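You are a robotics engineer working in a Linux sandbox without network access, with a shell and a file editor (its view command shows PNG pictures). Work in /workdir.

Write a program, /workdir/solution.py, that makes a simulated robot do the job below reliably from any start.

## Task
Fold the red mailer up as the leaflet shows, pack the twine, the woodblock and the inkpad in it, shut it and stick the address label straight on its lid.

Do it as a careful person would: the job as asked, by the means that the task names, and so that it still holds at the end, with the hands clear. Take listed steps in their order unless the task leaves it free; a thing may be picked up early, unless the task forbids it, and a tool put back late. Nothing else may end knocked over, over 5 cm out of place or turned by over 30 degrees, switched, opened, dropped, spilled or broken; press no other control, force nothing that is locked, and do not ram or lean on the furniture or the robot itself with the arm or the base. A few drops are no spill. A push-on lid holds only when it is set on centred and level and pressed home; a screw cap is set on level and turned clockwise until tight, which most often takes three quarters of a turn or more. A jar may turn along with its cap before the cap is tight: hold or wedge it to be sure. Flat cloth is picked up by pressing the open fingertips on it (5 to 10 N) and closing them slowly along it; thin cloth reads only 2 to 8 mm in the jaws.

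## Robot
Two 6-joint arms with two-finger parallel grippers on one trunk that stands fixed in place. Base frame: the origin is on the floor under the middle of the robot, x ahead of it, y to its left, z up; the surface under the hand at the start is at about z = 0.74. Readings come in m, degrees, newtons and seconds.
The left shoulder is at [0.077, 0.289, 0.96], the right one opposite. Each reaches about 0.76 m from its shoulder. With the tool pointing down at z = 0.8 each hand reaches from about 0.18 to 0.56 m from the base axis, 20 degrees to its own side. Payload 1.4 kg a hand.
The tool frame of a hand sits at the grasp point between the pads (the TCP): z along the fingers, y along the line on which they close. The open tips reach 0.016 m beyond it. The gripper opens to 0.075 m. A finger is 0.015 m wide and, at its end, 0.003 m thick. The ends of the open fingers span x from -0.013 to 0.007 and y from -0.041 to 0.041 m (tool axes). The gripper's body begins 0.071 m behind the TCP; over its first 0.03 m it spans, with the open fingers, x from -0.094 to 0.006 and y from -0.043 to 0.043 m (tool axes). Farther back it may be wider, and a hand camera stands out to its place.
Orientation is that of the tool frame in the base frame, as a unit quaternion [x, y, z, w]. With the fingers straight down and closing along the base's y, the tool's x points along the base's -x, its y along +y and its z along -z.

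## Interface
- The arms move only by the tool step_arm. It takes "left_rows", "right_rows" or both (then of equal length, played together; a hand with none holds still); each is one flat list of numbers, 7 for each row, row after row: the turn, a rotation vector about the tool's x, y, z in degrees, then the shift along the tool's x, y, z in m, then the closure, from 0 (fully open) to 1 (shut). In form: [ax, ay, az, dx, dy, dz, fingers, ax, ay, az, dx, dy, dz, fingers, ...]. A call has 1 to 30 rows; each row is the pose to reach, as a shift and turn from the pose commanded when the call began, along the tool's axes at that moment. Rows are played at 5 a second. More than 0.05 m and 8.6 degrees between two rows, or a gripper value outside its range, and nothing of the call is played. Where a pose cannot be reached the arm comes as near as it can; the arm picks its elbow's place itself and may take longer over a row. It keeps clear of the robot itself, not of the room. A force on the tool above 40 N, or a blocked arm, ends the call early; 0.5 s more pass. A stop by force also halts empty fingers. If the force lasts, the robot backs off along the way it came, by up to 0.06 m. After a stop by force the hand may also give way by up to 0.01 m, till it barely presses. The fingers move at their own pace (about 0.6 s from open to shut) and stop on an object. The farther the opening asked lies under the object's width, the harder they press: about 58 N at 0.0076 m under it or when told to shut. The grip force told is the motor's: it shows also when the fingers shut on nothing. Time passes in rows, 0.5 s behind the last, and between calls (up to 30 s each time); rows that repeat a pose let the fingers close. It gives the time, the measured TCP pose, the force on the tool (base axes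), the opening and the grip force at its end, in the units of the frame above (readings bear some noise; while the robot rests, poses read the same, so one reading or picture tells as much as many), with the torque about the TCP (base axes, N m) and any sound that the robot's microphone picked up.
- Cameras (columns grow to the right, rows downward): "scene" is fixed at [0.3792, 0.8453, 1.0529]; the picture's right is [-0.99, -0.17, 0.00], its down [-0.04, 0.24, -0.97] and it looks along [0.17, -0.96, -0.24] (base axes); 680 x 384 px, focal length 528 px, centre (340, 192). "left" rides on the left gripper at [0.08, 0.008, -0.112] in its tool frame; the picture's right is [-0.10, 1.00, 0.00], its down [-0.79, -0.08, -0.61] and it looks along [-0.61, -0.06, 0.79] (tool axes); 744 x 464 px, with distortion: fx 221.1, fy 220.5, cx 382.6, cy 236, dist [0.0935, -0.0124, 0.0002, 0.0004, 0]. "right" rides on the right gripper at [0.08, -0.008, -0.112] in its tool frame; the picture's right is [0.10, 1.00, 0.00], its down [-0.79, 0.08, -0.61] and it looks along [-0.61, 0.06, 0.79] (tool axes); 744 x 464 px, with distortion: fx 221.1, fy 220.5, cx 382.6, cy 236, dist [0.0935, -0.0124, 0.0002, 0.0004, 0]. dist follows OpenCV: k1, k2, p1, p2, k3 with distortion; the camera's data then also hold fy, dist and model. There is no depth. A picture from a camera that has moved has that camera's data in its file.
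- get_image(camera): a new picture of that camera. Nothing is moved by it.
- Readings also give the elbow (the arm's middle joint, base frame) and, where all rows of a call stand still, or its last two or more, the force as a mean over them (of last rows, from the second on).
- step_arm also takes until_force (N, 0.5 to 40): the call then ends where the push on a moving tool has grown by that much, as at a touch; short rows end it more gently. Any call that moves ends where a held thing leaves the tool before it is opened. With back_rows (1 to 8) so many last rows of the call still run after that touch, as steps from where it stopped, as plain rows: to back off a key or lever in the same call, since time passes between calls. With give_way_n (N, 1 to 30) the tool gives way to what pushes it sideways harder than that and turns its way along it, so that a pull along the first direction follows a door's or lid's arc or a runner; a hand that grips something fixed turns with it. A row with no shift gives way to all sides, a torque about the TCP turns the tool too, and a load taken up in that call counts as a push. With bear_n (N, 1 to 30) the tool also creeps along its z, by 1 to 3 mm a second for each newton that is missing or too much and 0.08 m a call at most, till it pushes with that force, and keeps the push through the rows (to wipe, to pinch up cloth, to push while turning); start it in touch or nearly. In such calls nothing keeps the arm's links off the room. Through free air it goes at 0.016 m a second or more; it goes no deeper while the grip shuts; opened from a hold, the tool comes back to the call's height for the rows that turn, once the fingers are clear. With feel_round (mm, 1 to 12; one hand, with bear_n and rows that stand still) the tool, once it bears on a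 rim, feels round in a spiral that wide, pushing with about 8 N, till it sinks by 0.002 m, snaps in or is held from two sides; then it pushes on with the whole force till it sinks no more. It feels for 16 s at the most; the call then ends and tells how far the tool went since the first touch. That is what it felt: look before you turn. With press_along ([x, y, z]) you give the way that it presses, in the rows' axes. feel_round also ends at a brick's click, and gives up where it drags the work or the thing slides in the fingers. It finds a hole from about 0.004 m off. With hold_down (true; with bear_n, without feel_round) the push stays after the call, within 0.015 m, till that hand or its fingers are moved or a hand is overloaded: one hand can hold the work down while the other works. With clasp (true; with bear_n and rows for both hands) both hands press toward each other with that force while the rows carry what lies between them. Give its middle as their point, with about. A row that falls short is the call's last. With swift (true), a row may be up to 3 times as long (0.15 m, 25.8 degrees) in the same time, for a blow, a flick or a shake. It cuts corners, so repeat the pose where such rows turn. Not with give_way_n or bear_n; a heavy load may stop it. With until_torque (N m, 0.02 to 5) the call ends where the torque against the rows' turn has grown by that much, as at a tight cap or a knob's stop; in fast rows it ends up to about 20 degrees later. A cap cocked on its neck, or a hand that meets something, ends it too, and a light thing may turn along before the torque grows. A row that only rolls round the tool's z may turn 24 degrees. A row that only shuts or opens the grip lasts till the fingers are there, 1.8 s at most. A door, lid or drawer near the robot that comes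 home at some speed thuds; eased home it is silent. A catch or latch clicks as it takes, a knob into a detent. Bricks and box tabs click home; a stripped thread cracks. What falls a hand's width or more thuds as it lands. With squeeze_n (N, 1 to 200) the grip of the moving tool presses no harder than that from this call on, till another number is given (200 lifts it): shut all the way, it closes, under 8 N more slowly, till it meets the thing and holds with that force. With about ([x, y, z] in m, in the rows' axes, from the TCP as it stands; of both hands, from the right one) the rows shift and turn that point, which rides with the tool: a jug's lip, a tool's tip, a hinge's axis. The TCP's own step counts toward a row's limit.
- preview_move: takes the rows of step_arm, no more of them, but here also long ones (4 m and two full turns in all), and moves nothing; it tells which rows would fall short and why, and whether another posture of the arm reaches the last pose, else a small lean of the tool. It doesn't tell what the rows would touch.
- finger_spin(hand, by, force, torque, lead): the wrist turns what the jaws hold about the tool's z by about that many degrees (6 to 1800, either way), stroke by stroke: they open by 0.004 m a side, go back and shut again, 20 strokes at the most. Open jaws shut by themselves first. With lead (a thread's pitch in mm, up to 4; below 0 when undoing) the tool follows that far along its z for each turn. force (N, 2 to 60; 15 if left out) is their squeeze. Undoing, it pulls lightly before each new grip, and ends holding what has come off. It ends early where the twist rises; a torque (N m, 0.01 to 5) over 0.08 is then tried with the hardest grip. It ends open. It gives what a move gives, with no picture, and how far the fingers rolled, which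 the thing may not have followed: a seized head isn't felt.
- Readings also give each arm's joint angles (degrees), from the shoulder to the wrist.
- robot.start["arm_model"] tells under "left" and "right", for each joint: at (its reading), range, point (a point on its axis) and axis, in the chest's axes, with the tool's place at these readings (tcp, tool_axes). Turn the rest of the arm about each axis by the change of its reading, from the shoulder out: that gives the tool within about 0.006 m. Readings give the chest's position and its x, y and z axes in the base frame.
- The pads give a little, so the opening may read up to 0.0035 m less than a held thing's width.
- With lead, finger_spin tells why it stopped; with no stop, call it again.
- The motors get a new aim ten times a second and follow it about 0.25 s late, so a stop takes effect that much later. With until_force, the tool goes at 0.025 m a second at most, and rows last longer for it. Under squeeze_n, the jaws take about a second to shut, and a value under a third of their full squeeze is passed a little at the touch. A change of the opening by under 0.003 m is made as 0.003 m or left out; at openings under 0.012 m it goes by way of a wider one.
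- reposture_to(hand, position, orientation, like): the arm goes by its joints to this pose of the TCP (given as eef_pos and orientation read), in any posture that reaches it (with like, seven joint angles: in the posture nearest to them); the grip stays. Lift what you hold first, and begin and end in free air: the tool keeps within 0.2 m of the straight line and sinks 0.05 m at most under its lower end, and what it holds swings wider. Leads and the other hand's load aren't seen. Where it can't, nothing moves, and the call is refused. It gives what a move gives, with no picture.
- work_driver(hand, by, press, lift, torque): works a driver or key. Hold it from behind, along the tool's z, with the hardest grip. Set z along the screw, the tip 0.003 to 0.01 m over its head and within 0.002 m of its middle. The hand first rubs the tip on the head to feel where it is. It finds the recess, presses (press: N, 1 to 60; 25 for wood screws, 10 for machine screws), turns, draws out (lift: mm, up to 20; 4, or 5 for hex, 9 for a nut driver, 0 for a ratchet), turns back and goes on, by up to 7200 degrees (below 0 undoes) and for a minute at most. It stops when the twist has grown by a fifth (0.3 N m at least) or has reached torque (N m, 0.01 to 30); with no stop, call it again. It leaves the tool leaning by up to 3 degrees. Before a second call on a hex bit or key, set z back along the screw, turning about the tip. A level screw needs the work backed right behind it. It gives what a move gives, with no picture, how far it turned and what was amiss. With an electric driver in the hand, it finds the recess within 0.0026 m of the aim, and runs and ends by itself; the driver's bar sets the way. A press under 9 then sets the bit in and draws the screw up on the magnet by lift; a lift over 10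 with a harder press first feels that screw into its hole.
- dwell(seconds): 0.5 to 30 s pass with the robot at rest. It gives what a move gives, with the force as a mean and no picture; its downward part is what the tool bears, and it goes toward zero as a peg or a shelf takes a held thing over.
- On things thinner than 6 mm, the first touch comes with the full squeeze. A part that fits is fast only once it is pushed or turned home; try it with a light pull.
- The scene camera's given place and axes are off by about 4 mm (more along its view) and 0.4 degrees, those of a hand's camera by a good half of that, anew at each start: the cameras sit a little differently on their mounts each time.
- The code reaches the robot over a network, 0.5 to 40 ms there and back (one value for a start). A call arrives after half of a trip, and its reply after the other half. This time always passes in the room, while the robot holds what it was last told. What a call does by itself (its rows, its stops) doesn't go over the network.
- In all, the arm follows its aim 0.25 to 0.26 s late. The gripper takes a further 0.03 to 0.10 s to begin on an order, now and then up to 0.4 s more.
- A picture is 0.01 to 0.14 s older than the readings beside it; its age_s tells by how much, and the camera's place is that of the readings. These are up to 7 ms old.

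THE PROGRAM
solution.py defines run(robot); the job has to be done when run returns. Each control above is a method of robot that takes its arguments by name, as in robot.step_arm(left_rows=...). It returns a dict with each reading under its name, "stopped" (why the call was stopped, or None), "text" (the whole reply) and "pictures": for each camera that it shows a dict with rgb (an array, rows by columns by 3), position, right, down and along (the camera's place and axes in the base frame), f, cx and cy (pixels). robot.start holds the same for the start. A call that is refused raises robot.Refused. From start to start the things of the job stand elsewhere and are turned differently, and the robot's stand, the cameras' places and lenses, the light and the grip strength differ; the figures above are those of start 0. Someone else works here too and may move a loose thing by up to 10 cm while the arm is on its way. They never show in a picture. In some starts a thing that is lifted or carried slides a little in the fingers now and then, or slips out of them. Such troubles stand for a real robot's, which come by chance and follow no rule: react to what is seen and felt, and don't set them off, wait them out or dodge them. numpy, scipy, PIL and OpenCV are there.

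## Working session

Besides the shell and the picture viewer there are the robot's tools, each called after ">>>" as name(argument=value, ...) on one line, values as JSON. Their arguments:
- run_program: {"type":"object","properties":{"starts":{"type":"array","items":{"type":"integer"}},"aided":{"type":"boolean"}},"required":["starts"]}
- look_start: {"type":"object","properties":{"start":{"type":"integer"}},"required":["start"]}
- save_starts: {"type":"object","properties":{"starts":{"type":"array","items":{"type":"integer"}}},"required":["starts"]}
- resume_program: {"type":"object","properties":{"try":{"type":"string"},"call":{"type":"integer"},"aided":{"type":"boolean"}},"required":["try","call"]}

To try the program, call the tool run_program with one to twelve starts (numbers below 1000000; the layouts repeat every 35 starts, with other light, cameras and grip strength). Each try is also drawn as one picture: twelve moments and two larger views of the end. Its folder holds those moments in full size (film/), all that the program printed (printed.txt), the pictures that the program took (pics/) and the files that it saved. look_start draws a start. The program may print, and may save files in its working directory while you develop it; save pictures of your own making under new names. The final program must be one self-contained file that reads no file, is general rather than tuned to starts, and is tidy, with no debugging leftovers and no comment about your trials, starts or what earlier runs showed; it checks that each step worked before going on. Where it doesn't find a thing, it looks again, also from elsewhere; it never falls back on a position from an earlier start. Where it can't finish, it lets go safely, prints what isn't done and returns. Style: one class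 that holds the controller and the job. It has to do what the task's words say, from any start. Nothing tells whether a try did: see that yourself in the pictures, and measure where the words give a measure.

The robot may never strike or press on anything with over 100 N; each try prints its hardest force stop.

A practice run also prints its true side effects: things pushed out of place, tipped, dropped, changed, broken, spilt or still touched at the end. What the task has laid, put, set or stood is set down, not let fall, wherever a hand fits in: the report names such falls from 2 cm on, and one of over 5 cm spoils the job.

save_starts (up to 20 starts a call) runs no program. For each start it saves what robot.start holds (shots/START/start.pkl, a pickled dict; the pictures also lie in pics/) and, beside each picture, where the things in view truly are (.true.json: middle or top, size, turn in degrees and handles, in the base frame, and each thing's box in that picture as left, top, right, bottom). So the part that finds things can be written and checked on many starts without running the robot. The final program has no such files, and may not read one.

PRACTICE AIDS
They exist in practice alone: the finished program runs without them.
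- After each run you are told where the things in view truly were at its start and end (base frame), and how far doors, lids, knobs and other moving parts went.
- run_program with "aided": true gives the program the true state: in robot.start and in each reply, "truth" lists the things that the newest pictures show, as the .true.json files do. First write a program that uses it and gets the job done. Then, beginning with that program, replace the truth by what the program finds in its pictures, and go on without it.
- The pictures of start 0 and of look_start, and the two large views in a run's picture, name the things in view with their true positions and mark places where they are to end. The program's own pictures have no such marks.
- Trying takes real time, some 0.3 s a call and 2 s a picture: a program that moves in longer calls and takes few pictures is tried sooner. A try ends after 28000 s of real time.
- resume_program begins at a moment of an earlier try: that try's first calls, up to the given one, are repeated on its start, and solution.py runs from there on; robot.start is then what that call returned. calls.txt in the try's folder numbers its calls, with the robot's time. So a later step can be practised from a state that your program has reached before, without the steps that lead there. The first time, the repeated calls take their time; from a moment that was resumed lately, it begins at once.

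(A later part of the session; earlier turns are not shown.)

>>> run_program(starts=[403,420,423,425])

```text
start 403: the program ran to its end; ended at 838 s after 504 calls; force stops 0; side effects: none; picture: runs/102_start403/film.png
truly, at the start (base frame, m): red mailer middle [0.412, -0.105, 0.741], turned -5.0 degrees; twine middle [0.256, 0.166, 0.749], turned -22.0 degrees; red mailer inside top [0.412, -0.101, 0.743], turned -5.0 degrees; woodblock middle [0.309, 0.249, 0.749], turned 77.0 degrees; inkpad middle [0.532, 0.226, 0.749], turned -88.0 degrees; address label middle [0.517, -0.426, 0.815], turned -65.0 degrees; red mailer left lid wing middle [0.328, 0.073, 0.741], turned to 0.0 degrees (shut 90.0, open 0.0); red mailer left outer wall middle [0.295, -0.095, 0.741], turned to -0.0 degrees (shut 90.0, open 0.0); red mailer left front ear middle [0.296, -0.18, 0.741], turned to -0.0 degrees (shut 90.0, open 0.0); red mailer left wall top middle [0.262, -0.093, 0.741], turned to 0.0 degrees (shut 90.0, open 0.0); red mailer left inner wall middle [0.231, -0.09, 0.741], turned to 0.0 degrees (shut 90.0, open 0.0); red mailer tuck flap middle [0.432, 0.144, 0.741], turned to -0.0 degrees (shut 90.0, open 0.0); red mailer front wall middle [0.405, -0.19, 0.741], turned to 0.0 degrees (shut 90.0, open 0.0); red mailer left back ear middle [0.309, -0.012, 0.741], turned to 0.0 degrees (shut 90.0, open 0.0); red mailer lid middle [0.425, 0.064, 0.741], turned to -0.0 degrees (shut 90.0, open 0.0); red mailer back wall middle [0.419, -0.019, 0.741], turned to -0.0 degrees (shut 90.0, open 0.0)
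truly, at the end (base frame, m): red mailer middle [0.431, -0.035, 0.741], turned -55.0 degrees; address label middle [0.438, -0.051, 0.799], turned -56.0 degrees; red mailer right front ear middle [0.454, -0.123, 0.769], turned to 89.5 degrees (shut 90.0, open 0.0); red mailer right wall top middle [0.48, -0.105, 0.799], turned to 94.6 degrees (shut 90.0, open 0.0); label feeder middle [0.556, -0.408, 0.777], turned -65.0 degrees; red mailer front wall middle [0.385, -0.068, 0.77], turned to 89.4 degrees (shut 90.0, open 0.0); red mailer left wall top middle [0.383, 0.034, 0.8], turned to 87.9 degrees (shut 90.0, open 0.0); red mailer tuck flap middle [0.387, -0.066, 0.769], turned to 88.0 degrees (shut 90.0, open 0.0); red mailer right outer wall middle [0.482, -0.108, 0.771], turned to 89.6 degrees (shut 90.0, open 0.0); red mailer right lid wing middle [0.474, -0.095, 0.776], turned to 101.9 degrees (shut 90.0, open 0.0); red mailer right inner wall middle [0.478, -0.102, 0.77], turned to 84.7 degrees (shut 90.0, open 0.0); red mailer left outer wall middle [0.381, 0.037, 0.771], turned to 89.5 degrees (shut 90.0, open 0.0); red mailer left inner wall middle [0.385, 0.031, 0.771], turned to 91.3 degrees (shut 90.0, open 0.0); red mailer left lid wing middle [0.391, 0.024, 0.776], turned to 103.2 degrees (shut 90.0, open 0.0); red mailer lid middle [0.432, -0.035, 0.797], turned to 91.5 degrees (shut 90.0, open 0.0); folded red t-shirt middle [0.395, -0.645, 0.771], turned -89.0 degrees
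truly, parts that move: red mailer left lid wing turns from 90 (shut) to 0 (open) degrees: 0 at the start, 0 to 172 on the way, 103.2 at the end; red mailer left outer wall turns from 90 (shut) to 0 (open) degrees: -0 at the start, -0 to 90.5 on the way, 89.5 at the end; red mailer left front ear turns from 90 (shut) to 0 (open) degrees: -0 at the start, -52.8 to 165.2 on the way, 89.5 at the end; red mailer left wall top turns from 90 (shut) to 0 (open) degrees: 0 at the start, 0 to 98.9 on the way, 87.9 at the end; red mailer left inner wall turns from 90 (shut) to 0 (open) degrees: 0 at the start, 0 to 110.8 on the way, 91.3 at the end; red mailer tuck flap turns from 90 (shut) to 0 (open) degrees: -0 at the start, -18.7 to 116 on the way, 88 at the end; red mailer front wall turns from 90 (shut) to 0 (open) degrees: 0 at the start, 0 to 155.4 on the way, 89.4 at the end; red mailer left back ear turns from 90 (shut) to 0 (open) degrees: 0 at the start, -14.8 to 172 on the way, 89.5 at the end

start 420: the program ran to its end; ended at 818 s after 504 calls; force stops 0; side effects: none; picture: runs/102_start420/film.png
truly, at the start (base frame, m): red mailer middle [0.474, -0.103, 0.741], turned -37.0 degrees; twine middle [0.672, 0.295, 0.749], turned 90.0 degrees; red mailer inside top [0.477, -0.1, 0.743], turned -37.0 degrees; woodblock middle [0.413, 0.23, 0.749], turned 170.0 degrees; inkpad middle [0.558, 0.28, 0.749], turned 117.0 degrees; address label middle [0.399, -0.369, 0.815], turned -76.0 degrees; red mailer left front ear middle [0.336, -0.106, 0.741], turned to -0.0 degrees (shut 90.0, open 0.0); red mailer left outer wall middle [0.38, -0.033, 0.741], turned to -0.0 degrees (shut 90.0, open 0.0); red mailer left wall top middle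 [0.354, -0.014, 0.741], turned to 0.0 degrees (shut 90.0, open 0.0); red mailer front wall middle [0.423, -0.172, 0.741], turned to 0.0 degrees (shut 90.0, open 0.0); red mailer left inner wall middle [0.328, 0.005, 0.741], turned to 0.0 degrees (shut 90.0, open 0.0); red mailer left back ear middle [0.436, 0.03, 0.741], turned to 0.0 degrees (shut 90.0, open 0.0); red mailer right front ear middle [0.512, -0.236, 0.741], turned to -0.0 degrees (shut 90.0, open 0.0); label feeder middle [0.441, -0.358, 0.777], turned -76.0 degrees; red mailer back wall middle [0.525, -0.035, 0.741], turned to -0.0 degrees (shut 90.0, open 0.0); red mailer right outer wall middle [0.568, -0.173, 0.741], turned to -0.0 degrees (shut 90.0, open 0.0)
truly, at the end (base frame, m): red mailer middle [0.441, -0.003, 0.741], turned -55.0 degrees; address label middle [0.447, -0.021, 0.799], turned -57.0 degrees; label feeder middle [0.441, -0.358, 0.777], turned -76.0 degrees; red mailer left wall top middle [0.392, 0.067, 0.8], turned to 85.9 degrees (shut 90.0, open 0.0); red mailer left outer wall middle [0.39, 0.07, 0.771], turned to 89.5 degrees (shut 90.0, open 0.0); red mailer left inner wall middle [0.394, 0.064, 0.771], turned to 93.3 degrees (shut 90.0, open 0.0); red mailer left lid wing middle [0.4, 0.057, 0.776], turned to 103.2 degrees (shut 90.0, open 0.0); red mailer right front ear middle [0.463, -0.091, 0.769], turned to 89.5 degrees (shut 90.0, open 0.0); red mailer right wall top middle [0.489, -0.073, 0.799], turned to 92.2 degrees (shut 90.0, open 0.0); red mailer front wall middle [0.394, -0.035, 0.77], turned to 89.4 degrees (shut 90.0, open 0.0); red mailer right outer wall middle [0.491, -0.076, 0.771], turned to 89.5 degrees (shut 90.0, open 0.0); red mailer tuck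 flap middle [0.396, -0.034, 0.769], turned to 88.0 degrees (shut 90.0, open 0.0); red mailer right inner wall middle [0.487, -0.07, 0.771], turned to 87.1 degrees (shut 90.0, open 0.0); red mailer right lid wing middle [0.482, -0.063, 0.776], turned to 102.0 degrees (shut 90.0, open 0.0); red mailer lid middle [0.441, -0.003, 0.797], turned to 91.5 degrees (shut 90.0, open 0.0); red mailer back wall middle [0.487, 0.029, 0.771], turned to 90.9 degrees (shut 90.0, open 0.0)
truly, parts that move: red mailer left front ear turns from 90 (shut) to 0 (open) degrees: -0 at the start, -36 to 164.4 on the way, 89.5 at the end; red mailer left outer wall turns from 90 (shut) to 0 (open) degrees: -0 at the start, -0 to 90.5 on the way, 89.5 at the end; red mailer left wall top turns from 90 (shut) to 0 (open) degrees: 0 at the start, 0 to 99.1 on the way, 85.9 at the end; red mailer front wall turns from 90 (shut) to 0 (open) degrees: 0 at the start, 0 to 150.8 on the way, 89.4 at the end; red mailer left inner wall turns from 90 (shut) to 0 (open) degrees: 0 at the start, 0 to 110.8 on the way, 93.3 at the end; red mailer left back ear turns from 90 (shut) to 0 (open) degrees: 0 at the start, -16.6 to 172 on the way, 89.5 at the end; red mailer right front ear turns from 90 (shut) to 0 (open) degrees: -0 at the start, -36 to 162.9 on the way, 89.5 at the end; red mailer back wall turns from 90 (shut) to 0 (open) degrees: -0 at the start, -0.1 to 151.4 on the way, 90.9 at the end

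start 423: the program ran to its end; ended at 823 s after 514 calls; force stops 0; side effects: none; picture: runs/102_start423/film.png
truly, at the start (base frame, m): red mailer middle [0.359, -0.118, 0.741], turned -93.0 degrees; twine middle [0.274, 0.153, 0.749], turned -117.0 degrees; red mailer inside top [0.363, -0.118, 0.743], turned -93.0 degrees; woodblock middle [0.401, 0.207, 0.749], turned 101.0 degrees; inkpad middle [0.562, 0.115, 0.749], turned 58.0 degrees; address label middle [0.489, -0.397, 0.815], turned -98.0 degrees; red mailer right outer wall middle [0.352, -0.235, 0.741], turned to -0.0 degrees (shut 90.0, open 0.0); red mailer right wall top middle [0.35, -0.267, 0.741], turned to 0.0 degrees (shut 90.0, open 0.0); red mailer right inner wall middle [0.349, -0.299, 0.741], turned to 0.0 degrees (shut 90.0, open 0.0); red mailer right back ear middle [0.437, -0.232, 0.741], turned to 0.0 degrees (shut 90.0, open 0.0); red mailer right front ear middle [0.269, -0.223, 0.741], turned to -0.0 degrees (shut 90.0, open 0.0); red mailer back wall middle [0.444, -0.122, 0.741], turned to -0.0 degrees (shut 90.0, open 0.0); red mailer right lid wing middle [0.523, -0.225, 0.741], turned to 0.0 degrees (shut 90.0, open 0.0); red mailer front wall middle [0.274, -0.113, 0.741], turned to 0.0 degrees (shut 90.0, open 0.0); label feeder middle [0.531, -0.404, 0.777], turned -98.0 degrees; red mailer lid middle [0.528, -0.127, 0.741], turned to -0.0 degrees (shut 90.0, open 0.0)
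truly, at the end (base frame, m): red mailer middle [0.443, -0.015, 0.741], turned -53.0 degrees; address label middle [0.452, -0.027, 0.799], turned -53.0 degrees; label feeder middle [0.531, -0.404, 0.777], turned -98.0 degrees; red mailer left wall top middle [0.391, 0.053, 0.8], turned to 86.0 degrees (shut 90.0, open 0.0); red mailer left outer wall middle [0.389, 0.055, 0.771], turned to 89.5 degrees (shut 90.0, open 0.0); red mailer right wall top middle [0.494, -0.083, 0.8], turned to 85.8 degrees (shut 90.0, open 0.0); red mailer left inner wall middle [0.394, 0.05, 0.771], turned to 93.3 degrees (shut 90.0, open 0.0); red mailer front wall middle [0.398, -0.05, 0.77], turned to 89.4 degrees (shut 90.0, open 0.0); red mailer tuck flap middle [0.4, -0.048, 0.769], turned to 88.0 degrees (shut 90.0, open 0.0); red mailer left lid wing middle [0.4, 0.043, 0.776], turned to 103.2 degrees (shut 90.0, open 0.0); red mailer right outer wall middle [0.496, -0.086, 0.771], turned to 89.5 degrees (shut 90.0, open 0.0); red mailer right inner wall middle [0.492, -0.08, 0.772], turned to 93.5 degrees (shut 90.0, open 0.0); red mailer right lid wing middle [0.487, -0.073, 0.776], turned to 102.1 degrees (shut 90.0, open 0.0); red mailer lid middle [0.443, -0.015, 0.797], turned to 91.5 degrees (shut 90.0, open 0.0); red mailer back wall middle [0.488, 0.019, 0.771], turned to 90.9 degrees (shut 90.0, open 0.0); folded red t-shirt middle [0.395, -0.695, 0.771], turned -89.0 degrees
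truly, parts that move: red mailer right outer wall turns from 90 (shut) to 0 (open) degrees: -0 at the start, -0 to 90.4 on the way, 89.5 at the end; red mailer right wall top turns from 90 (shut) to 0 (open) degrees: 0 at the start, 0 to 99.3 on the way, 85.8 at the end; red mailer right inner wall turns from 90 (shut) to 0 (open) degrees: 0 at the start, 0 to 110.4 on the way, 93.5 at the end; red mailer right back ear turns from 90 (shut) to 0 (open) degrees: 0 at the start, -57.9 to 164 on the way, 89.5 at the end; red mailer right front ear turns from 90 (shut) to 0 (open) degrees: -0 at the start, -47.2 to 165.8 on the way, 89.5 at the end; red mailer back wall turns from 90 (shut) to 0 (open) degrees: -0 at the start, -0.1 to 156.6 on the way, 90.9 at the end; red mailer right lid wing turns from 90 (shut) to 0 (open) degrees: 0 at the start, -1.1 to 172 on the way, 102.1 at the end; red mailer front wall turns from 90 (shut) to 0 (open) degrees: 0 at the start, 0 to 153.8 on the way, 89.4 at the end

start 425: the program ran to its end; ended at 807 s after 499 calls; force stops 0; side effects: none; picture: runs/102_start425/film.png
truly, at the start (base frame, m): red mailer middle [0.471, -0.14, 0.741], turned 129.0 degrees; twine middle [0.429, 0.228, 0.749], turned -64.0 degrees; red mailer inside top [0.468, -0.142, 0.743], turned 129.0 degrees; woodblock middle [0.536, 0.137, 0.749], turned 140.0 degrees; inkpad middle [0.382, 0.133, 0.749], turned 113.0 degrees; address label middle [0.593, -0.436, 0.815], turned -78.0 degrees; red mailer lid middle [0.339, -0.246, 0.741], turned to -0.0 degrees (shut 90.0, open 0.0); red mailer back wall middle [0.405, -0.194, 0.741], turned to -0.0 degrees (shut 90.0, open 0.0); red mailer left lid wing middle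 [0.4, -0.323, 0.741], turned to 0.0 degrees (shut 90.0, open 0.0); red mailer tuck flap middle [0.277, -0.296, 0.741], turned to -0.0 degrees (shut 90.0, open 0.0); red mailer left back ear middle [0.475, -0.278, 0.741], turned to 0.0 degrees (shut 90.0, open 0.0); red mailer right lid wing middle [0.277, -0.17, 0.741], turned to 0.0 degrees (shut 90.0, open 0.0); red mailer right back ear middle [0.337, -0.107, 0.741], turned to 0.0 degrees (shut 90.0, open 0.0); red mailer left outer wall middle [0.545, -0.231, 0.741], turned to -0.0 degrees (shut 90.0, open 0.0); red mailer left wall top middle [0.565, -0.257, 0.741], turned to 0.0 degrees (shut 90.0, open 0.0); red mailer right outer wall middle [0.398, -0.048, 0.741], turned to -0.0 degrees (shut 90.0, open 0.0)
truly, at the end (base frame, m): red mailer middle [0.444, -0.021, 0.741], turned -55.0 degrees; address label middle [0.45, -0.038, 0.799], turned -55.0 degrees; red mailer left wall top middle [0.396, 0.049, 0.8], turned to 85.8 degrees (shut 90.0, open 0.0); red mailer right wall top middle [0.492, -0.092, 0.8], turned to 88.4 degrees (shut 90.0, open 0.0); red mailer left outer wall middle [0.394, 0.051, 0.771], turned to 89.5 degrees (shut 90.0, open 0.0); red mailer front wall middle [0.397, -0.054, 0.77], turned to 89.4 degrees (shut 90.0, open 0.0); red mailer tuck flap middle [0.4, -0.052, 0.769], turned to 88.0 degrees (shut 90.0, open 0.0); red mailer left inner wall middle [0.398, 0.046, 0.771], turned to 93.4 degrees (shut 90.0, open 0.0); red mailer right outer wall middle [0.494, -0.094, 0.771], turned to 89.5 degrees (shut 90.0, open 0.0); red mailer right inner wall middle [0.49, -0.088, 0.771], turned to 90.9 degrees (shut 90.0, open 0.0); red mailer left lid wing middle [0.404, 0.038, 0.776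], turned to 103.2 degrees (shut 90.0, open 0.0); red mailer lid middle [0.445, -0.021, 0.797], turned to 91.5 degrees (shut 90.0, open 0.0); label feeder middle [0.635, -0.427, 0.777], turned -78.0 degrees; red mailer back wall middle [0.49, 0.01, 0.771], turned to 90.9 degrees (shut 90.0, open 0.0); folded red t-shirt middle [0.445, -0.695, 0.771], turned -89.0 degrees; folded red t-shirt middle [0.455, -0.691, 0.75], turned -91.0 degrees
truly, parts that move: red mailer lid turns from 90 (shut) to 0 (open) degrees: -0 at the start, -37.3 to 91.5 on the way, 91.5 at the end; red mailer back wall turns from 90 (shut) to 0 (open) degrees: -0 at the start, -0.1 to 152.8 on the way, 90.9 at the end; red mailer left lid wing turns from 90 (shut) to 0 (open) degrees: 0 at the start, 0 to 172 on the way, 103.2 at the end; red mailer tuck flap turns from 90 (shut) to 0 (open) degrees: -0 at the start, -18.5 to 116 on the way, 88 at the end; red mailer left back ear turns from 90 (shut) to 0 (open) degrees: 0 at the start, -18.4 to 172 on the way, 89.5 at the end; red mailer right lid wing turns from 90 (shut) to 0 (open) degrees: 0 at the start, -1.4 to 172 on the way, 102 at the end; red mailer right back ear turns from 90 (shut) to 0 (open) degrees: 0 at the start, -44.5 to 163.9 on the way, 89.5 at the end; red mailer left outer wall turns from 90 (shut) to 0 (open) degrees: -0 at the start, -0 to 90.5 on the way, 89.5 at the end
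```

View /workdir/runs/102_start403/film.png

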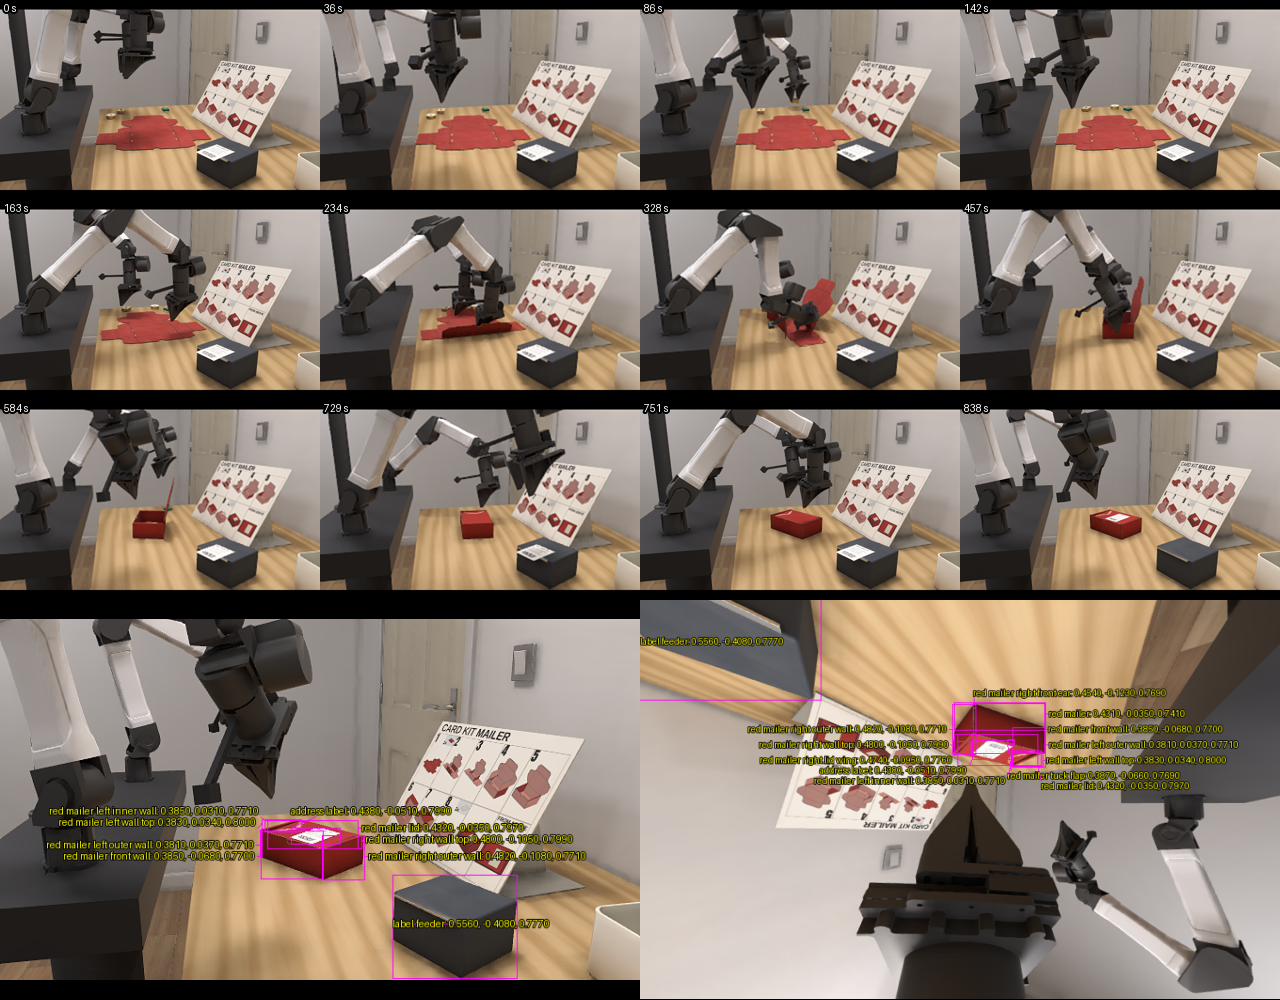

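```bash
cd /workdir && cp solution.py bak/final_102.py && rm -rf bak/src_102 && cp -r src bak/src_102 && wc -c runs/102_*/printed.txt
```

```text
0 runs/102_start403/printed.txt
0 runs/102_start420/printed.txt
0 runs/102_start423/printed.txt
0 runs/102_start425/printed.txt
0 total
```

>>> run_program(starts=[427,432,434,437,441,443,445,447,450,451,453])

```text
start 427: the program ran to its end; ended at 487 s after 286 calls; force stops 0; side effects: twine was let fall 3 cm into its place; picture: runs/103_start427/film.png
truly, at the start (base frame, m): red mailer middle [0.518, -0.2, 0.741], turned 38.0 degrees; twine middle [0.707, 0.089, 0.749], turned -27.0 degrees; red mailer inside top [0.516, -0.197, 0.743], turned 38.0 degrees; woodblock middle [0.548, 0.237, 0.749], turned 62.0 degrees; inkpad middle [0.65, 0.207, 0.749], turned 66.0 degrees; address label middle [0.68, -0.42, 0.815], turned -129.0 degrees; red mailer left back ear middle [0.38, -0.201, 0.741], turned to 0.0 degrees (shut 90.0, open 0.0); red mailer left lid wing middle [0.336, -0.126, 0.741], turned to 0.0 degrees (shut 90.0, open 0.0); red mailer back wall middle [0.466, -0.132, 0.741], turned to -0.0 degrees (shut 90.0, open 0.0); red mailer lid middle [0.414, -0.066, 0.741], turned to -0.0 degrees (shut 90.0, open 0.0); red mailer left outer wall middle [0.426, -0.272, 0.741], turned to -0.0 degrees (shut 90.0, open 0.0); red mailer left wall top middle [0.4, -0.292, 0.741], turned to 0.0 degrees (shut 90.0, open 0.0); red mailer left inner wall middle [0.375, -0.312, 0.741], turned to 0.0 degrees (shut 90.0, open 0.0); red mailer tuck flap middle [0.364, -0.003, 0.741], turned to -0.0 degrees (shut 90.0, open 0.0); red mailer left front ear middle [0.484, -0.334, 0.741],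 turned to -0.0 degrees (shut 90.0, open 0.0); red mailer right lid wing middle [0.491, -0.005, 0.741], turned to 0.0 degrees (shut 90.0, open 0.0)
truly, at the end (base frame, m): red mailer middle [0.439, 0.028, 0.741], turned -100.0 degrees; twine middle [0.706, 0.089, 0.749], turned -28.0 degrees; inkpad middle [0.65, 0.207, 0.749], turned 66.0 degrees; address label middle [0.68, -0.42, 0.815], turned -129.0 degrees; red mailer left wall top middle [0.454, 0.111, 0.8], turned to 86.2 degrees (shut 90.0, open 0.0); red mailer left inner wall middle [0.453, 0.108, 0.771], turned to 93.1 degrees (shut 90.0, open 0.0); red mailer left lid wing middle [0.526, 0.112, 0.854], turned to 0.0 degrees (shut 90.0, open 0.0); red mailer right lid wing middle [0.492, -0.082, 0.854], turned to -0.4 degrees (shut 90.0, open 0.0); red mailer right wall top middle [0.424, -0.056, 0.8], turned to 82.3 degrees (shut 90.0, open 0.0); red mailer right outer wall middle [0.424, -0.06, 0.771], turned to 89.6 degrees (shut 90.0, open 0.0); red mailer front wall middle [0.383, 0.037, 0.77], turned to 90.1 degrees (shut 90.0, open 0.0); red mailer lid middle [0.509, 0.015, 0.853], turned to -13.8 degrees (shut 90.0, open 0.0); red mailer tuck flap middle [0.528, 0.012, 0.93], turned to 1.3 degrees (shut 90.0, open 0.0); red mailer back wall middle [0.495, 0.018, 0.771], turned to 89.2 degrees (shut 90.0, open 0.0)
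truly, parts that move: red mailer left back ear turns from 90 (shut) to 0 (open) degrees: 0 at the start, -17.1 to 172 on the way, 89.5 at the end; red mailer left lid wing turns from 90 (shut) to 0 (open) degrees: 0 at the start, 0 to 0 on the way, 0 at the end; red mailer back wall turns from 90 (shut) to 0 (open) degrees: -0 at the start, -0.1 to 151.5 on the way, 89.2 at the end; red mailer lid turns from 90 (shut) to 0 (open) degrees: -0 at the start, -35.3 to 10 on the way, -13.8 at the end; red mailer left outer wall turns from 90 (shut) to 0 (open) degrees: -0 at the start, -0.1 to 90.5 on the way, 89.5 at the end; red mailer left wall top turns from 90 (shut) to 0 (open) degrees: 0 at the start, 0 to 99 on the way, 86.2 at the end; red mailer left inner wall turns from 90 (shut) to 0 (open) degrees: 0 at the start, 0 to 105.2 on the way, 93.1 at the end; red mailer tuck flap turns from 90 (shut) to 0 (open) degrees: -0 at the start, -18.8 to 33.6 on the way, 1.3 at the end
Stopped, as there is no free way for the left hand. Not done: pack the twine, pack the woodblock, pack the inkpad, fold the wings, shut the lid, stick the label on.

start 432: the program ran to its end; ended at 853 s after 522 calls; force stops 0; side effects: none; picture: runs/103_start432/film.png
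truly, at the start (base frame, m): red mailer middle [0.381, -0.043, 0.741], turned 157.0 degrees; twine middle [0.504, 0.132, 0.749], turned -179.0 degrees; red mailer inside top [0.38, -0.047, 0.743], turned 157.0 degrees; woodblock middle [0.327, 0.229, 0.749], turned 2.0 degrees; inkpad middle [0.477, 0.212, 0.749], turned -24.0 degrees; address label middle [0.514, -0.404, 0.815], turned -116.0 degrees; red mailer back wall middle [0.348, -0.122, 0.741], turned to -0.0 degrees (shut 90.0, open 0.0); red mailer lid middle [0.314, -0.199, 0.741], turned to -0.0 degrees (shut 90.0, open 0.0); red mailer right back ear middle [0.247, -0.077, 0.741], turned to 0.0 degrees (shut 90.0, open 0.0); red mailer right lid wing middle [0.224, -0.161, 0.741], turned to 0.0 degrees (shut 90.0, open 0.0); red mailer right outer wall middle [0.273, 0.003, 0.741], turned to -0.0 degrees (shut 90.0, open 0.0); red mailer left back ear middle [0.449, -0.164, 0.741], turned to 0.0 degrees (shut 90.0, open 0.0); red mailer left lid wing middle [0.404, -0.238, 0.741], turned to 0.0 degrees (shut 90.0, open 0.0); red mailer tuck flap middle [0.283, -0.272, 0.741], turned to -0.0 degrees (shut 90.0, open 0.0); red mailer right wall top middle [0.244, 0.016, 0.741], turned to -0.0 degrees (shut 90.0, open 0.0); red mailer left outer wall middle [0.489, -0.09, 0.741], turned to -0.0 degrees (shut 90.0, open 0.0)
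truly, at the end (base frame, m): red mailer middle [0.438, -0.017, 0.741], turned -55.0 degrees; address label middle [0.444, -0.034, 0.799], turned -55.0 degrees; red mailer left wall top middle [0.389, 0.053, 0.8], turned to 86.9 degrees (shut 90.0, open 0.0); label feeder middle [0.553, -0.423, 0.777], turned -116.0 degrees; red mailer right wall top middle [0.486, -0.087, 0.799], turned to 93.9 degrees (shut 90.0, open 0.0); red mailer left outer wall middle [0.387, 0.056, 0.771], turned to 89.5 degrees (shut 90.0, open 0.0); red mailer left inner wall middle [0.391, 0.05, 0.771], turned to 92.4 degrees (shut 90.0, open 0.0); red mailer front wall middle [0.391, -0.05, 0.77], turned to 89.4 degrees (shut 90.0, open 0.0); red mailer left lid wing middle [0.397, 0.042, 0.776], turned to 103.2 degrees (shut 90.0, open 0.0); red mailer tuck flap middle [0.394, -0.048, 0.769], turned to 88.0 degrees (shut 90.0, open 0.0); red mailer right outer wall middle [0.488, -0.09, 0.771], turned to 89.5 degrees (shut 90.0, open 0.0); red mailer right inner wall middle [0.484, -0.084, 0.771], turned to 85.4 degrees (shut 90.0, open 0.0); red mailer right lid wing middle [0.48, -0.077, 0.776], turned to 102.0 degrees (shut 90.0, open 0.0); red mailer lid middle [0.438, -0.017, 0.797], turned to 91.5 degrees (shut 90.0, open 0.0); red mailer back wall middle [0.484, 0.015, 0.771], turned to 90.9 degrees (shut 90.0, open 0.0); folded red t-shirt middle [0.395, -0.695, 0.771], turned -89.0 degrees
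truly, parts that move: red mailer back wall turns from 90 (shut) to 0 (open) degrees: -0 at the start, -0.1 to 152.4 on the way, 90.9 at the end; red mailer lid turns from 90 (shut) to 0 (open) degrees: -0 at the start, -37.4 to 91.5 on the way, 91.5 at the end; red mailer right back ear turns from 90 (shut) to 0 (open) degrees: 0 at the start, -43.1 to 160.5 on the way, 89.5 at the end; red mailer right lid wing turns from 90 (shut) to 0 (open) degrees: 0 at the start, -1 to 172 on the way, 102 at the end; red mailer right outer wall turns from 90 (shut) to 0 (open) degrees: -0 at the start, -0 to 90.5 on the way, 89.5 at the end; red mailer left back ear turns from 90 (shut) to 0 (open) degrees: 0 at the start, -17.8 to 172 on the way, 89.7 at the end; red mailer left lid wing turns from 90 (shut) to 0 (open) degrees: 0 at the start, 0 to 172 on the way, 103.2 at the end; red mailer tuck flap turns from 90 (shut) to 0 (open) degrees: -0 at the start, -19.3 to 116 on the way, 88 at the end

start 434: the program ran to its end; ended at 845 s after 506 calls; force stops 0; side effects: none; picture: runs/103_start434/film.png
truly, at the start (base frame, m): red mailer middle [0.479, -0.161, 0.741], turned -60.0 degrees; twine middle [0.353, 0.135, 0.749], turned -9.0 degrees; red mailer inside top [0.482, -0.159, 0.743], turned -60.0 degrees; woodblock middle [0.581, 0.107, 0.749], turned 179.0 degrees; inkpad middle [0.514, 0.105, 0.749], turned 143.0 degrees; address label middle [0.411, -0.543, 0.815], turned -88.0 degrees; red mailer right front ear middle [0.46, -0.298, 0.741], turned to -0.0 degrees (shut 90.0, open 0.0); red mailer front wall middle [0.405, -0.203, 0.741], turned to 0.0 degrees (shut 90.0, open 0.0); red mailer right outer wall middle [0.537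, -0.263, 0.741], turned to -0.0 degrees (shut 90.0, open 0.0); red mailer right wall top middle [0.553, -0.291, 0.741], turned to 0.0 degrees (shut 90.0, open 0.0); red mailer left front ear middle [0.351, -0.107, 0.741], turned to -0.0 degrees (shut 90.0, open 0.0); red mailer right inner wall middle [0.569, -0.319, 0.741], turned to 0.0 degrees (shut 90.0, open 0.0); label feeder middle [0.453, -0.541, 0.777], turned -88.0 degrees; red mailer left outer wall middle [0.421, -0.059, 0.741], turned to -0.0 degrees (shut 90.0, open 0.0); red mailer right back ear middle [0.607, -0.215, 0.741], turned to 0.0 degrees (shut 90.0, open 0.0); red mailer back wall middle [0.553, -0.119, 0.741], turned to -0.0 degrees (shut 90.0, open 0.0)
truly, at the end (base frame, m): red mailer middle [0.44, 0.004, 0.741], turned -55.0 degrees; address label middle [0.446, -0.012, 0.799], turned -56.0 degrees; red mailer left wall top middle [0.391, 0.074, 0.799], turned to 93.0 degrees (shut 90.0, open 0.0); red mailer left outer wall middle [0.389, 0.076, 0.771], turned to 89.5 degrees (shut 90.0, open 0.0); red mailer left inner wall middle [0.393, 0.071, 0.771], turned to 86.3 degrees (shut 90.0, open 0.0); red mailer left lid wing middle [0.399, 0.063, 0.776], turned to 103.2 degrees (shut 90.0, open 0.0); label feeder middle [0.454, -0.541, 0.777], turned -88.0 degrees; red mailer right wall top middle [0.489, -0.066, 0.799], turned to 92.0 degrees (shut 90.0, open 0.0); red mailer front wall middle [0.393, -0.029, 0.77], turned to 89.4 degrees (shut 90.0, open 0.0); red mailer right outer wall middle [0.49, -0.069, 0.771], turned to 89.5 degrees (shut 90.0, open 0.0); red mailer tuck flap middle [0.396, -0.027, 0.769], turned to 88.0 degrees (shut 90.0, open 0.0); red mailer right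 inner wall middle [0.486, -0.063, 0.771], turned to 87.3 degrees (shut 90.0, open 0.0); red mailer right lid wing middle [0.482, -0.055, 0.776], turned to 102.9 degrees (shut 90.0, open 0.0); red mailer lid middle [0.44, 0.004, 0.797], turned to 91.5 degrees (shut 90.0, open 0.0); red mailer back wall middle [0.486, 0.036, 0.771], turned to 90.9 degrees (shut 90.0, open 0.0)
truly, parts that move: red mailer right front ear turns from 90 (shut) to 0 (open) degrees: -0 at the start, -44.4 to 163.6 on the way, 89.5 at the end; red mailer front wall turns from 90 (shut) to 0 (open) degrees: 0 at the start, 0 to 153 on the way, 89.4 at the end; red mailer right outer wall turns from 90 (shut) to 0 (open) degrees: -0 at the start, -0 to 90.4 on the way, 89.5 at the end; red mailer right wall top turns from 90 (shut) to 0 (open) degrees: 0 at the start, 0 to 99.5 on the way, 92 at the end; red mailer left front ear turns from 90 (shut) to 0 (open) degrees: -0 at the start, -44.4 to 160.9 on the way, 89.5 at the end; red mailer right inner wall turns from 90 (shut) to 0 (open) degrees: 0 at the start, 0 to 107.9 on the way, 87.3 at the end; red mailer left outer wall turns from 90 (shut) to 0 (open) degrees: -0 at the start, -0 to 90.4 on the way, 89.5 at the end; red mailer right back ear turns from 90 (shut) to 0 (open) degrees: 0 at the start, -53.8 to 162.7 on the way, 89.5 at the end

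start 437: the program ran to its end; ended at 840 s after 501 calls; force stops 0; side effects: none; picture: runs/103_start437/film.png
truly, at the start (base frame, m): red mailer middle [0.494, -0.114, 0.741], turned 107.0 degrees; twine middle [0.336, 0.066, 0.749], turned -17.0 degrees; red mailer inside top [0.49, -0.116, 0.743], turned 107.0 degrees; woodblock middle [0.423, 0.191, 0.749], turned 118.0 degrees; inkpad middle [0.584, 0.113, 0.749], turned -151.0 degrees; address label middle [0.429, -0.405, 0.815], turned -119.0 degrees; red mailer right lid wing middle [0.303, -0.07, 0.741], turned to 0.0 degrees (shut 90.0, open 0.0); red mailer right back ear middle [0.382, -0.034, 0.741], turned to 0.0 degrees (shut 90.0, open 0.0); red mailer tuck flap middle [0.256, -0.187, 0.741], turned to -0.0 degrees (shut 90.0, open 0.0); red mailer lid middle [0.332, -0.164, 0.741], turned to -0.0 degrees (shut 90.0, open 0.0); red mailer right inner wall middle [0.441, 0.059, 0.741], turned to 0.0 degrees (shut 90.0, open 0.0); red mailer right wall top middle [0.451, 0.029, 0.741], turned to 0.0 degrees (shut 90.0, open 0.0); red mailer left lid wing middle [0.36, -0.258, 0.741], turned to 0.0 degrees (shut 90.0, open 0.0); red mailer right outer wall middle [0.46, -0.002, 0.741], turned to -0.0 degrees (shut 90.0, open 0.0); red mailer back wall middle [0.412, -0.139, 0.741], turned to -0.0 degrees (shut 90.0, open 0.0); red mailer left back ear middle [0.446, -0.244, 0.741], turned to 0.0 degrees (shut 90.0, open 0.0)
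truly, at the end (base frame, m): red mailer middle [0.438, -0.03, 0.741], turned -54.0 degrees; address label middle [0.447, -0.042, 0.799], turned -54.0 degrees; label feeder middle [0.467, -0.426, 0.777], turned -119.0 degrees; red mailer right front ear middle [0.463, -0.118, 0.769], turned to 89.5 degrees (shut 90.0, open 0.0); red mailer right wall top middle [0.489, -0.099, 0.8], turned to 88.5 degrees (shut 90.0, open 0.0); red mailer left wall top middle [0.388, 0.039, 0.8], turned to 90.1 degrees (shut 90.0, open 0.0); red mailer front wall middle [0.392, -0.063, 0.77], turned to 89.4 degrees (shut 90.0, open 0.0); red mailer tuck flap middle [0.395, -0.061, 0.769], turned to 88.0 degrees (shut 90.0, open 0.0); red mailer right outer wall middle [0.49, -0.102, 0.771], turned to 89.5 degrees (shut 90.0, open 0.0); red mailer right inner wall middle [0.486, -0.096, 0.771], turned to 90.8 degrees (shut 90.0, open 0.0); red mailer right lid wing middle [0.481, -0.088, 0.776], turned to 102.9 degrees (shut 90.0, open 0.0); red mailer left outer wall middle [0.386, 0.042, 0.771], turned to 89.5 degrees (shut 90.0, open 0.0); red mailer left inner wall middle [0.391, 0.036, 0.771], turned to 89.2 degrees (shut 90.0, open 0.0); red mailer left lid wing middle [0.397, 0.029, 0.776], turned to 103.2 degrees (shut 90.0, open 0.0); red mailer lid middle [0.439, -0.03, 0.797], turned to 91.5 degrees (shut 90.0, open 0.0); red mailer back wall middle [0.484, 0.003, 0.771], turned to 90.9 degrees (shut 90.0, open 0.0)
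truly, parts that move: red mailer right lid wing turns from 90 (shut) to 0 (open) degrees: 0 at the start, -1.5 to 172 on the way, 102.9 at the end; red mailer right back ear turns from 90 (shut) to 0 (open) degrees: 0 at the start, -38.8 to 156.7 on the way, 89.5 at the end; red mailer tuck flap turns from 90 (shut) to 0 (open) degrees: -0 at the start, -18.1 to 115.9 on the way, 88 at the end; red mailer lid turns from 90 (shut) to 0 (open) degrees: -0 at the start, -36.1 to 91.5 on the way, 91.5 at the end; red mailer right inner wall turns from 90 (shut) to 0 (open) degrees: 0 at the start, 0 to 106.7 on the way, 90.8 at the end; red mailer right wall top turns from 90 (shut) to 0 (open) degrees: 0 at the start, 0 to 98.7 on the way, 88.5 at the end; red mailer left lid wing turns from 90 (shut) to 0 (open) degrees: 0 at the start, 0 to 172 on the way, 103.2 at the end; red mailer right outer wall turns from 90 (shut) to 0 (open) degrees: -0 at the start, -0 to 90.4 on the way, 89.5 at the end

start 441: the program ran to its end; ended at 823 s after 506 calls; force stops 0; side effects: none; picture: runs/103_start441/film.png
truly, at the start (base frame, m): red mailer middle [0.371, -0.085, 0.741], turned 70.0 degrees; twine middle [0.549, 0.146, 0.749], turned -103.0 degrees; red mailer inside top [0.368, -0.083, 0.743], turned 70.0 degrees; woodblock middle [0.333, 0.173, 0.749], turned 78.0 degrees; inkpad middle [0.579, 0.226, 0.749], turned 177.0 degrees; address label middle [0.515, -0.388, 0.815], turned -55.0 degrees; red mailer left back ear middle [0.254, -0.158, 0.741], turned to 0.0 degrees (shut 90.0, open 0.0); red mailer left outer wall middle [0.33, -0.195, 0.741], turned to -0.0 degrees (shut 90.0, open 0.0); red mailer left wall top middle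 [0.319, -0.225, 0.741], turned to 0.0 degrees (shut 90.0, open 0.0); red mailer back wall middle [0.291, -0.055, 0.741], turned to -0.0 degrees (shut 90.0, open 0.0); red mailer left inner wall middle [0.308, -0.255, 0.741], turned to 0.0 degrees (shut 90.0, open 0.0); red mailer left lid wing middle [0.177, -0.117, 0.741], turned to 0.0 degrees (shut 90.0, open 0.0); red mailer left front ear middle [0.412, -0.217, 0.741], turned to -0.0 degrees (shut 90.0, open 0.0); red mailer lid middle [0.213, -0.025, 0.741], turned to -0.0 degrees (shut 90.0, open 0.0); red mailer front wall middle [0.451, -0.115, 0.741], turned to 0.0 degrees (shut 90.0, open 0.0); red mailer right back ear middle [0.331, 0.048, 0.741], turned to 0.0 degrees (shut 90.0, open 0.0)
truly, at the end (base frame, m): red mailer middle [0.444, -0.007, 0.741], turned -55.0 degrees; address label middle [0.45, -0.022, 0.799], turned -55.0 degrees; label feeder middle [0.55, -0.363, 0.777], turned -55.0 degrees; red mailer left wall top middle [0.395, 0.063, 0.8], turned to 84.7 degrees (shut 90.0, open 0.0); red mailer left outer wall middle [0.393, 0.066, 0.771], turned to 89.5 degrees (shut 90.0, open 0.0); red mailer left inner wall middle [0.397, 0.06, 0.772], turned to 94.5 degrees (shut 90.0, open 0.0); red mailer left lid wing middle [0.403, 0.053, 0.776], turned to 103.2 degrees (shut 90.0, open 0.0); red mailer right wall top middle [0.493, -0.077, 0.799], turned to 92.7 degrees (shut 90.0, open 0.0); red mailer front wall middle [0.397, -0.039, 0.77], turned to 89.5 degrees (shut 90.0, open 0.0); red mailer tuck flap middle [0.4, -0.038, 0.769], turned to 88.1 degrees (shut 90.0, open 0.0); red mailer right outer wall middle [0.495, -0.079, 0.771], turned to 89.5 degrees (shut 90.0, open 0.0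); red mailer right inner wall middle [0.491, -0.073, 0.771], turned to 86.6 degrees (shut 90.0, open 0.0); red mailer right lid wing middle [0.486, -0.066, 0.776], turned to 102.0 degrees (shut 90.0, open 0.0); red mailer lid middle [0.444, -0.006, 0.797], turned to 91.5 degrees (shut 90.0, open 0.0); red mailer back wall middle [0.49, 0.025, 0.771], turned to 90.9 degrees (shut 90.0, open 0.0); folded red t-shirt middle [0.395, -0.645, 0.771], turned -89.0 degrees
truly, parts that move: red mailer left back ear turns from 90 (shut) to 0 (open) degrees: 0 at the start, -40.8 to 172 on the way, 89.5 at the end; red mailer left outer wall turns from 90 (shut) to 0 (open) degrees: -0 at the start, -0 to 90.4 on the way, 89.5 at the end; red mailer left wall top turns from 90 (shut) to 0 (open) degrees: 0 at the start, 0 to 99 on the way, 84.7 at the end; red mailer back wall turns from 90 (shut) to 0 (open) degrees: -0 at the start, -0.1 to 151.8 on the way, 90.9 at the end; red mailer left inner wall turns from 90 (shut) to 0 (open) degrees: 0 at the start, 0 to 107.3 on the way, 94.5 at the end; red mailer left lid wing turns from 90 (shut) to 0 (open) degrees: 0 at the start, 0 to 172 on the way, 103.2 at the end; red mailer left front ear turns from 90 (shut) to 0 (open) degrees: -0 at the start, -47.9 to 161.8 on the way, 89.5 at the end; red mailer lid turns from 90 (shut) to 0 (open) degrees: -0 at the start, -35.3 to 91.5 on the way, 91.5 at the end

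start 443: the program ran to its end; ended at 850 s after 522 calls; force stops 0; side effects: none; picture: runs/103_start443/film.png
truly, at the start (base frame, m): red mailer middle [0.37, -0.074, 0.741], turned -170.0 degrees; twine middle [0.336, 0.198, 0.749], turned -93.0 degrees; red mailer inside top [0.371, -0.077, 0.743], turned -170.0 degrees; woodblock middle [0.476, 0.176, 0.749], turned -18.0 degrees; inkpad middle [0.448, 0.288, 0.749], turned 175.0 degrees; address label middle [0.438, -0.411, 0.815], turned -72.0 degrees; red mailer back wall middle [0.386, -0.158, 0.741], turned to -0.0 degrees (shut 90.0, open 0.0); red mailer right back ear middle [0.278, -0.176, 0.741], turned to 0.0 degrees (shut 90.0, open 0.0); red mailer lid middle [0.401, -0.24, 0.741], turned to -0.0 degrees (shut 90.0, open 0.0); red mailer right lid wing middle [0.304, -0.259, 0.741], turned to 0.0 degrees (shut 90.0, open 0.0); red mailer right outer wall middle [0.255, -0.095, 0.741], turned to -0.0 degrees (shut 90.0, open 0.0); red mailer left back ear middle [0.494, -0.136, 0.741], turned to 0.0 degrees (shut 90.0, open 0.0); red mailer right wall top middle [0.223, -0.101, 0.741], turned to 0.0 degrees (shut 90.0, open 0.0); red mailer tuck flap middle [0.415, -0.319, 0.741], turned to -0.0 degrees (shut 90.0, open 0.0); red mailer left lid wing middle [0.498, -0.223, 0.741], turned to 0.0 degrees (shut 90.0, open 0.0); red mailer front wall middle [0.355, 0.01, 0.741], turned to 0.0 degrees (shut 90.0, open 0.0)
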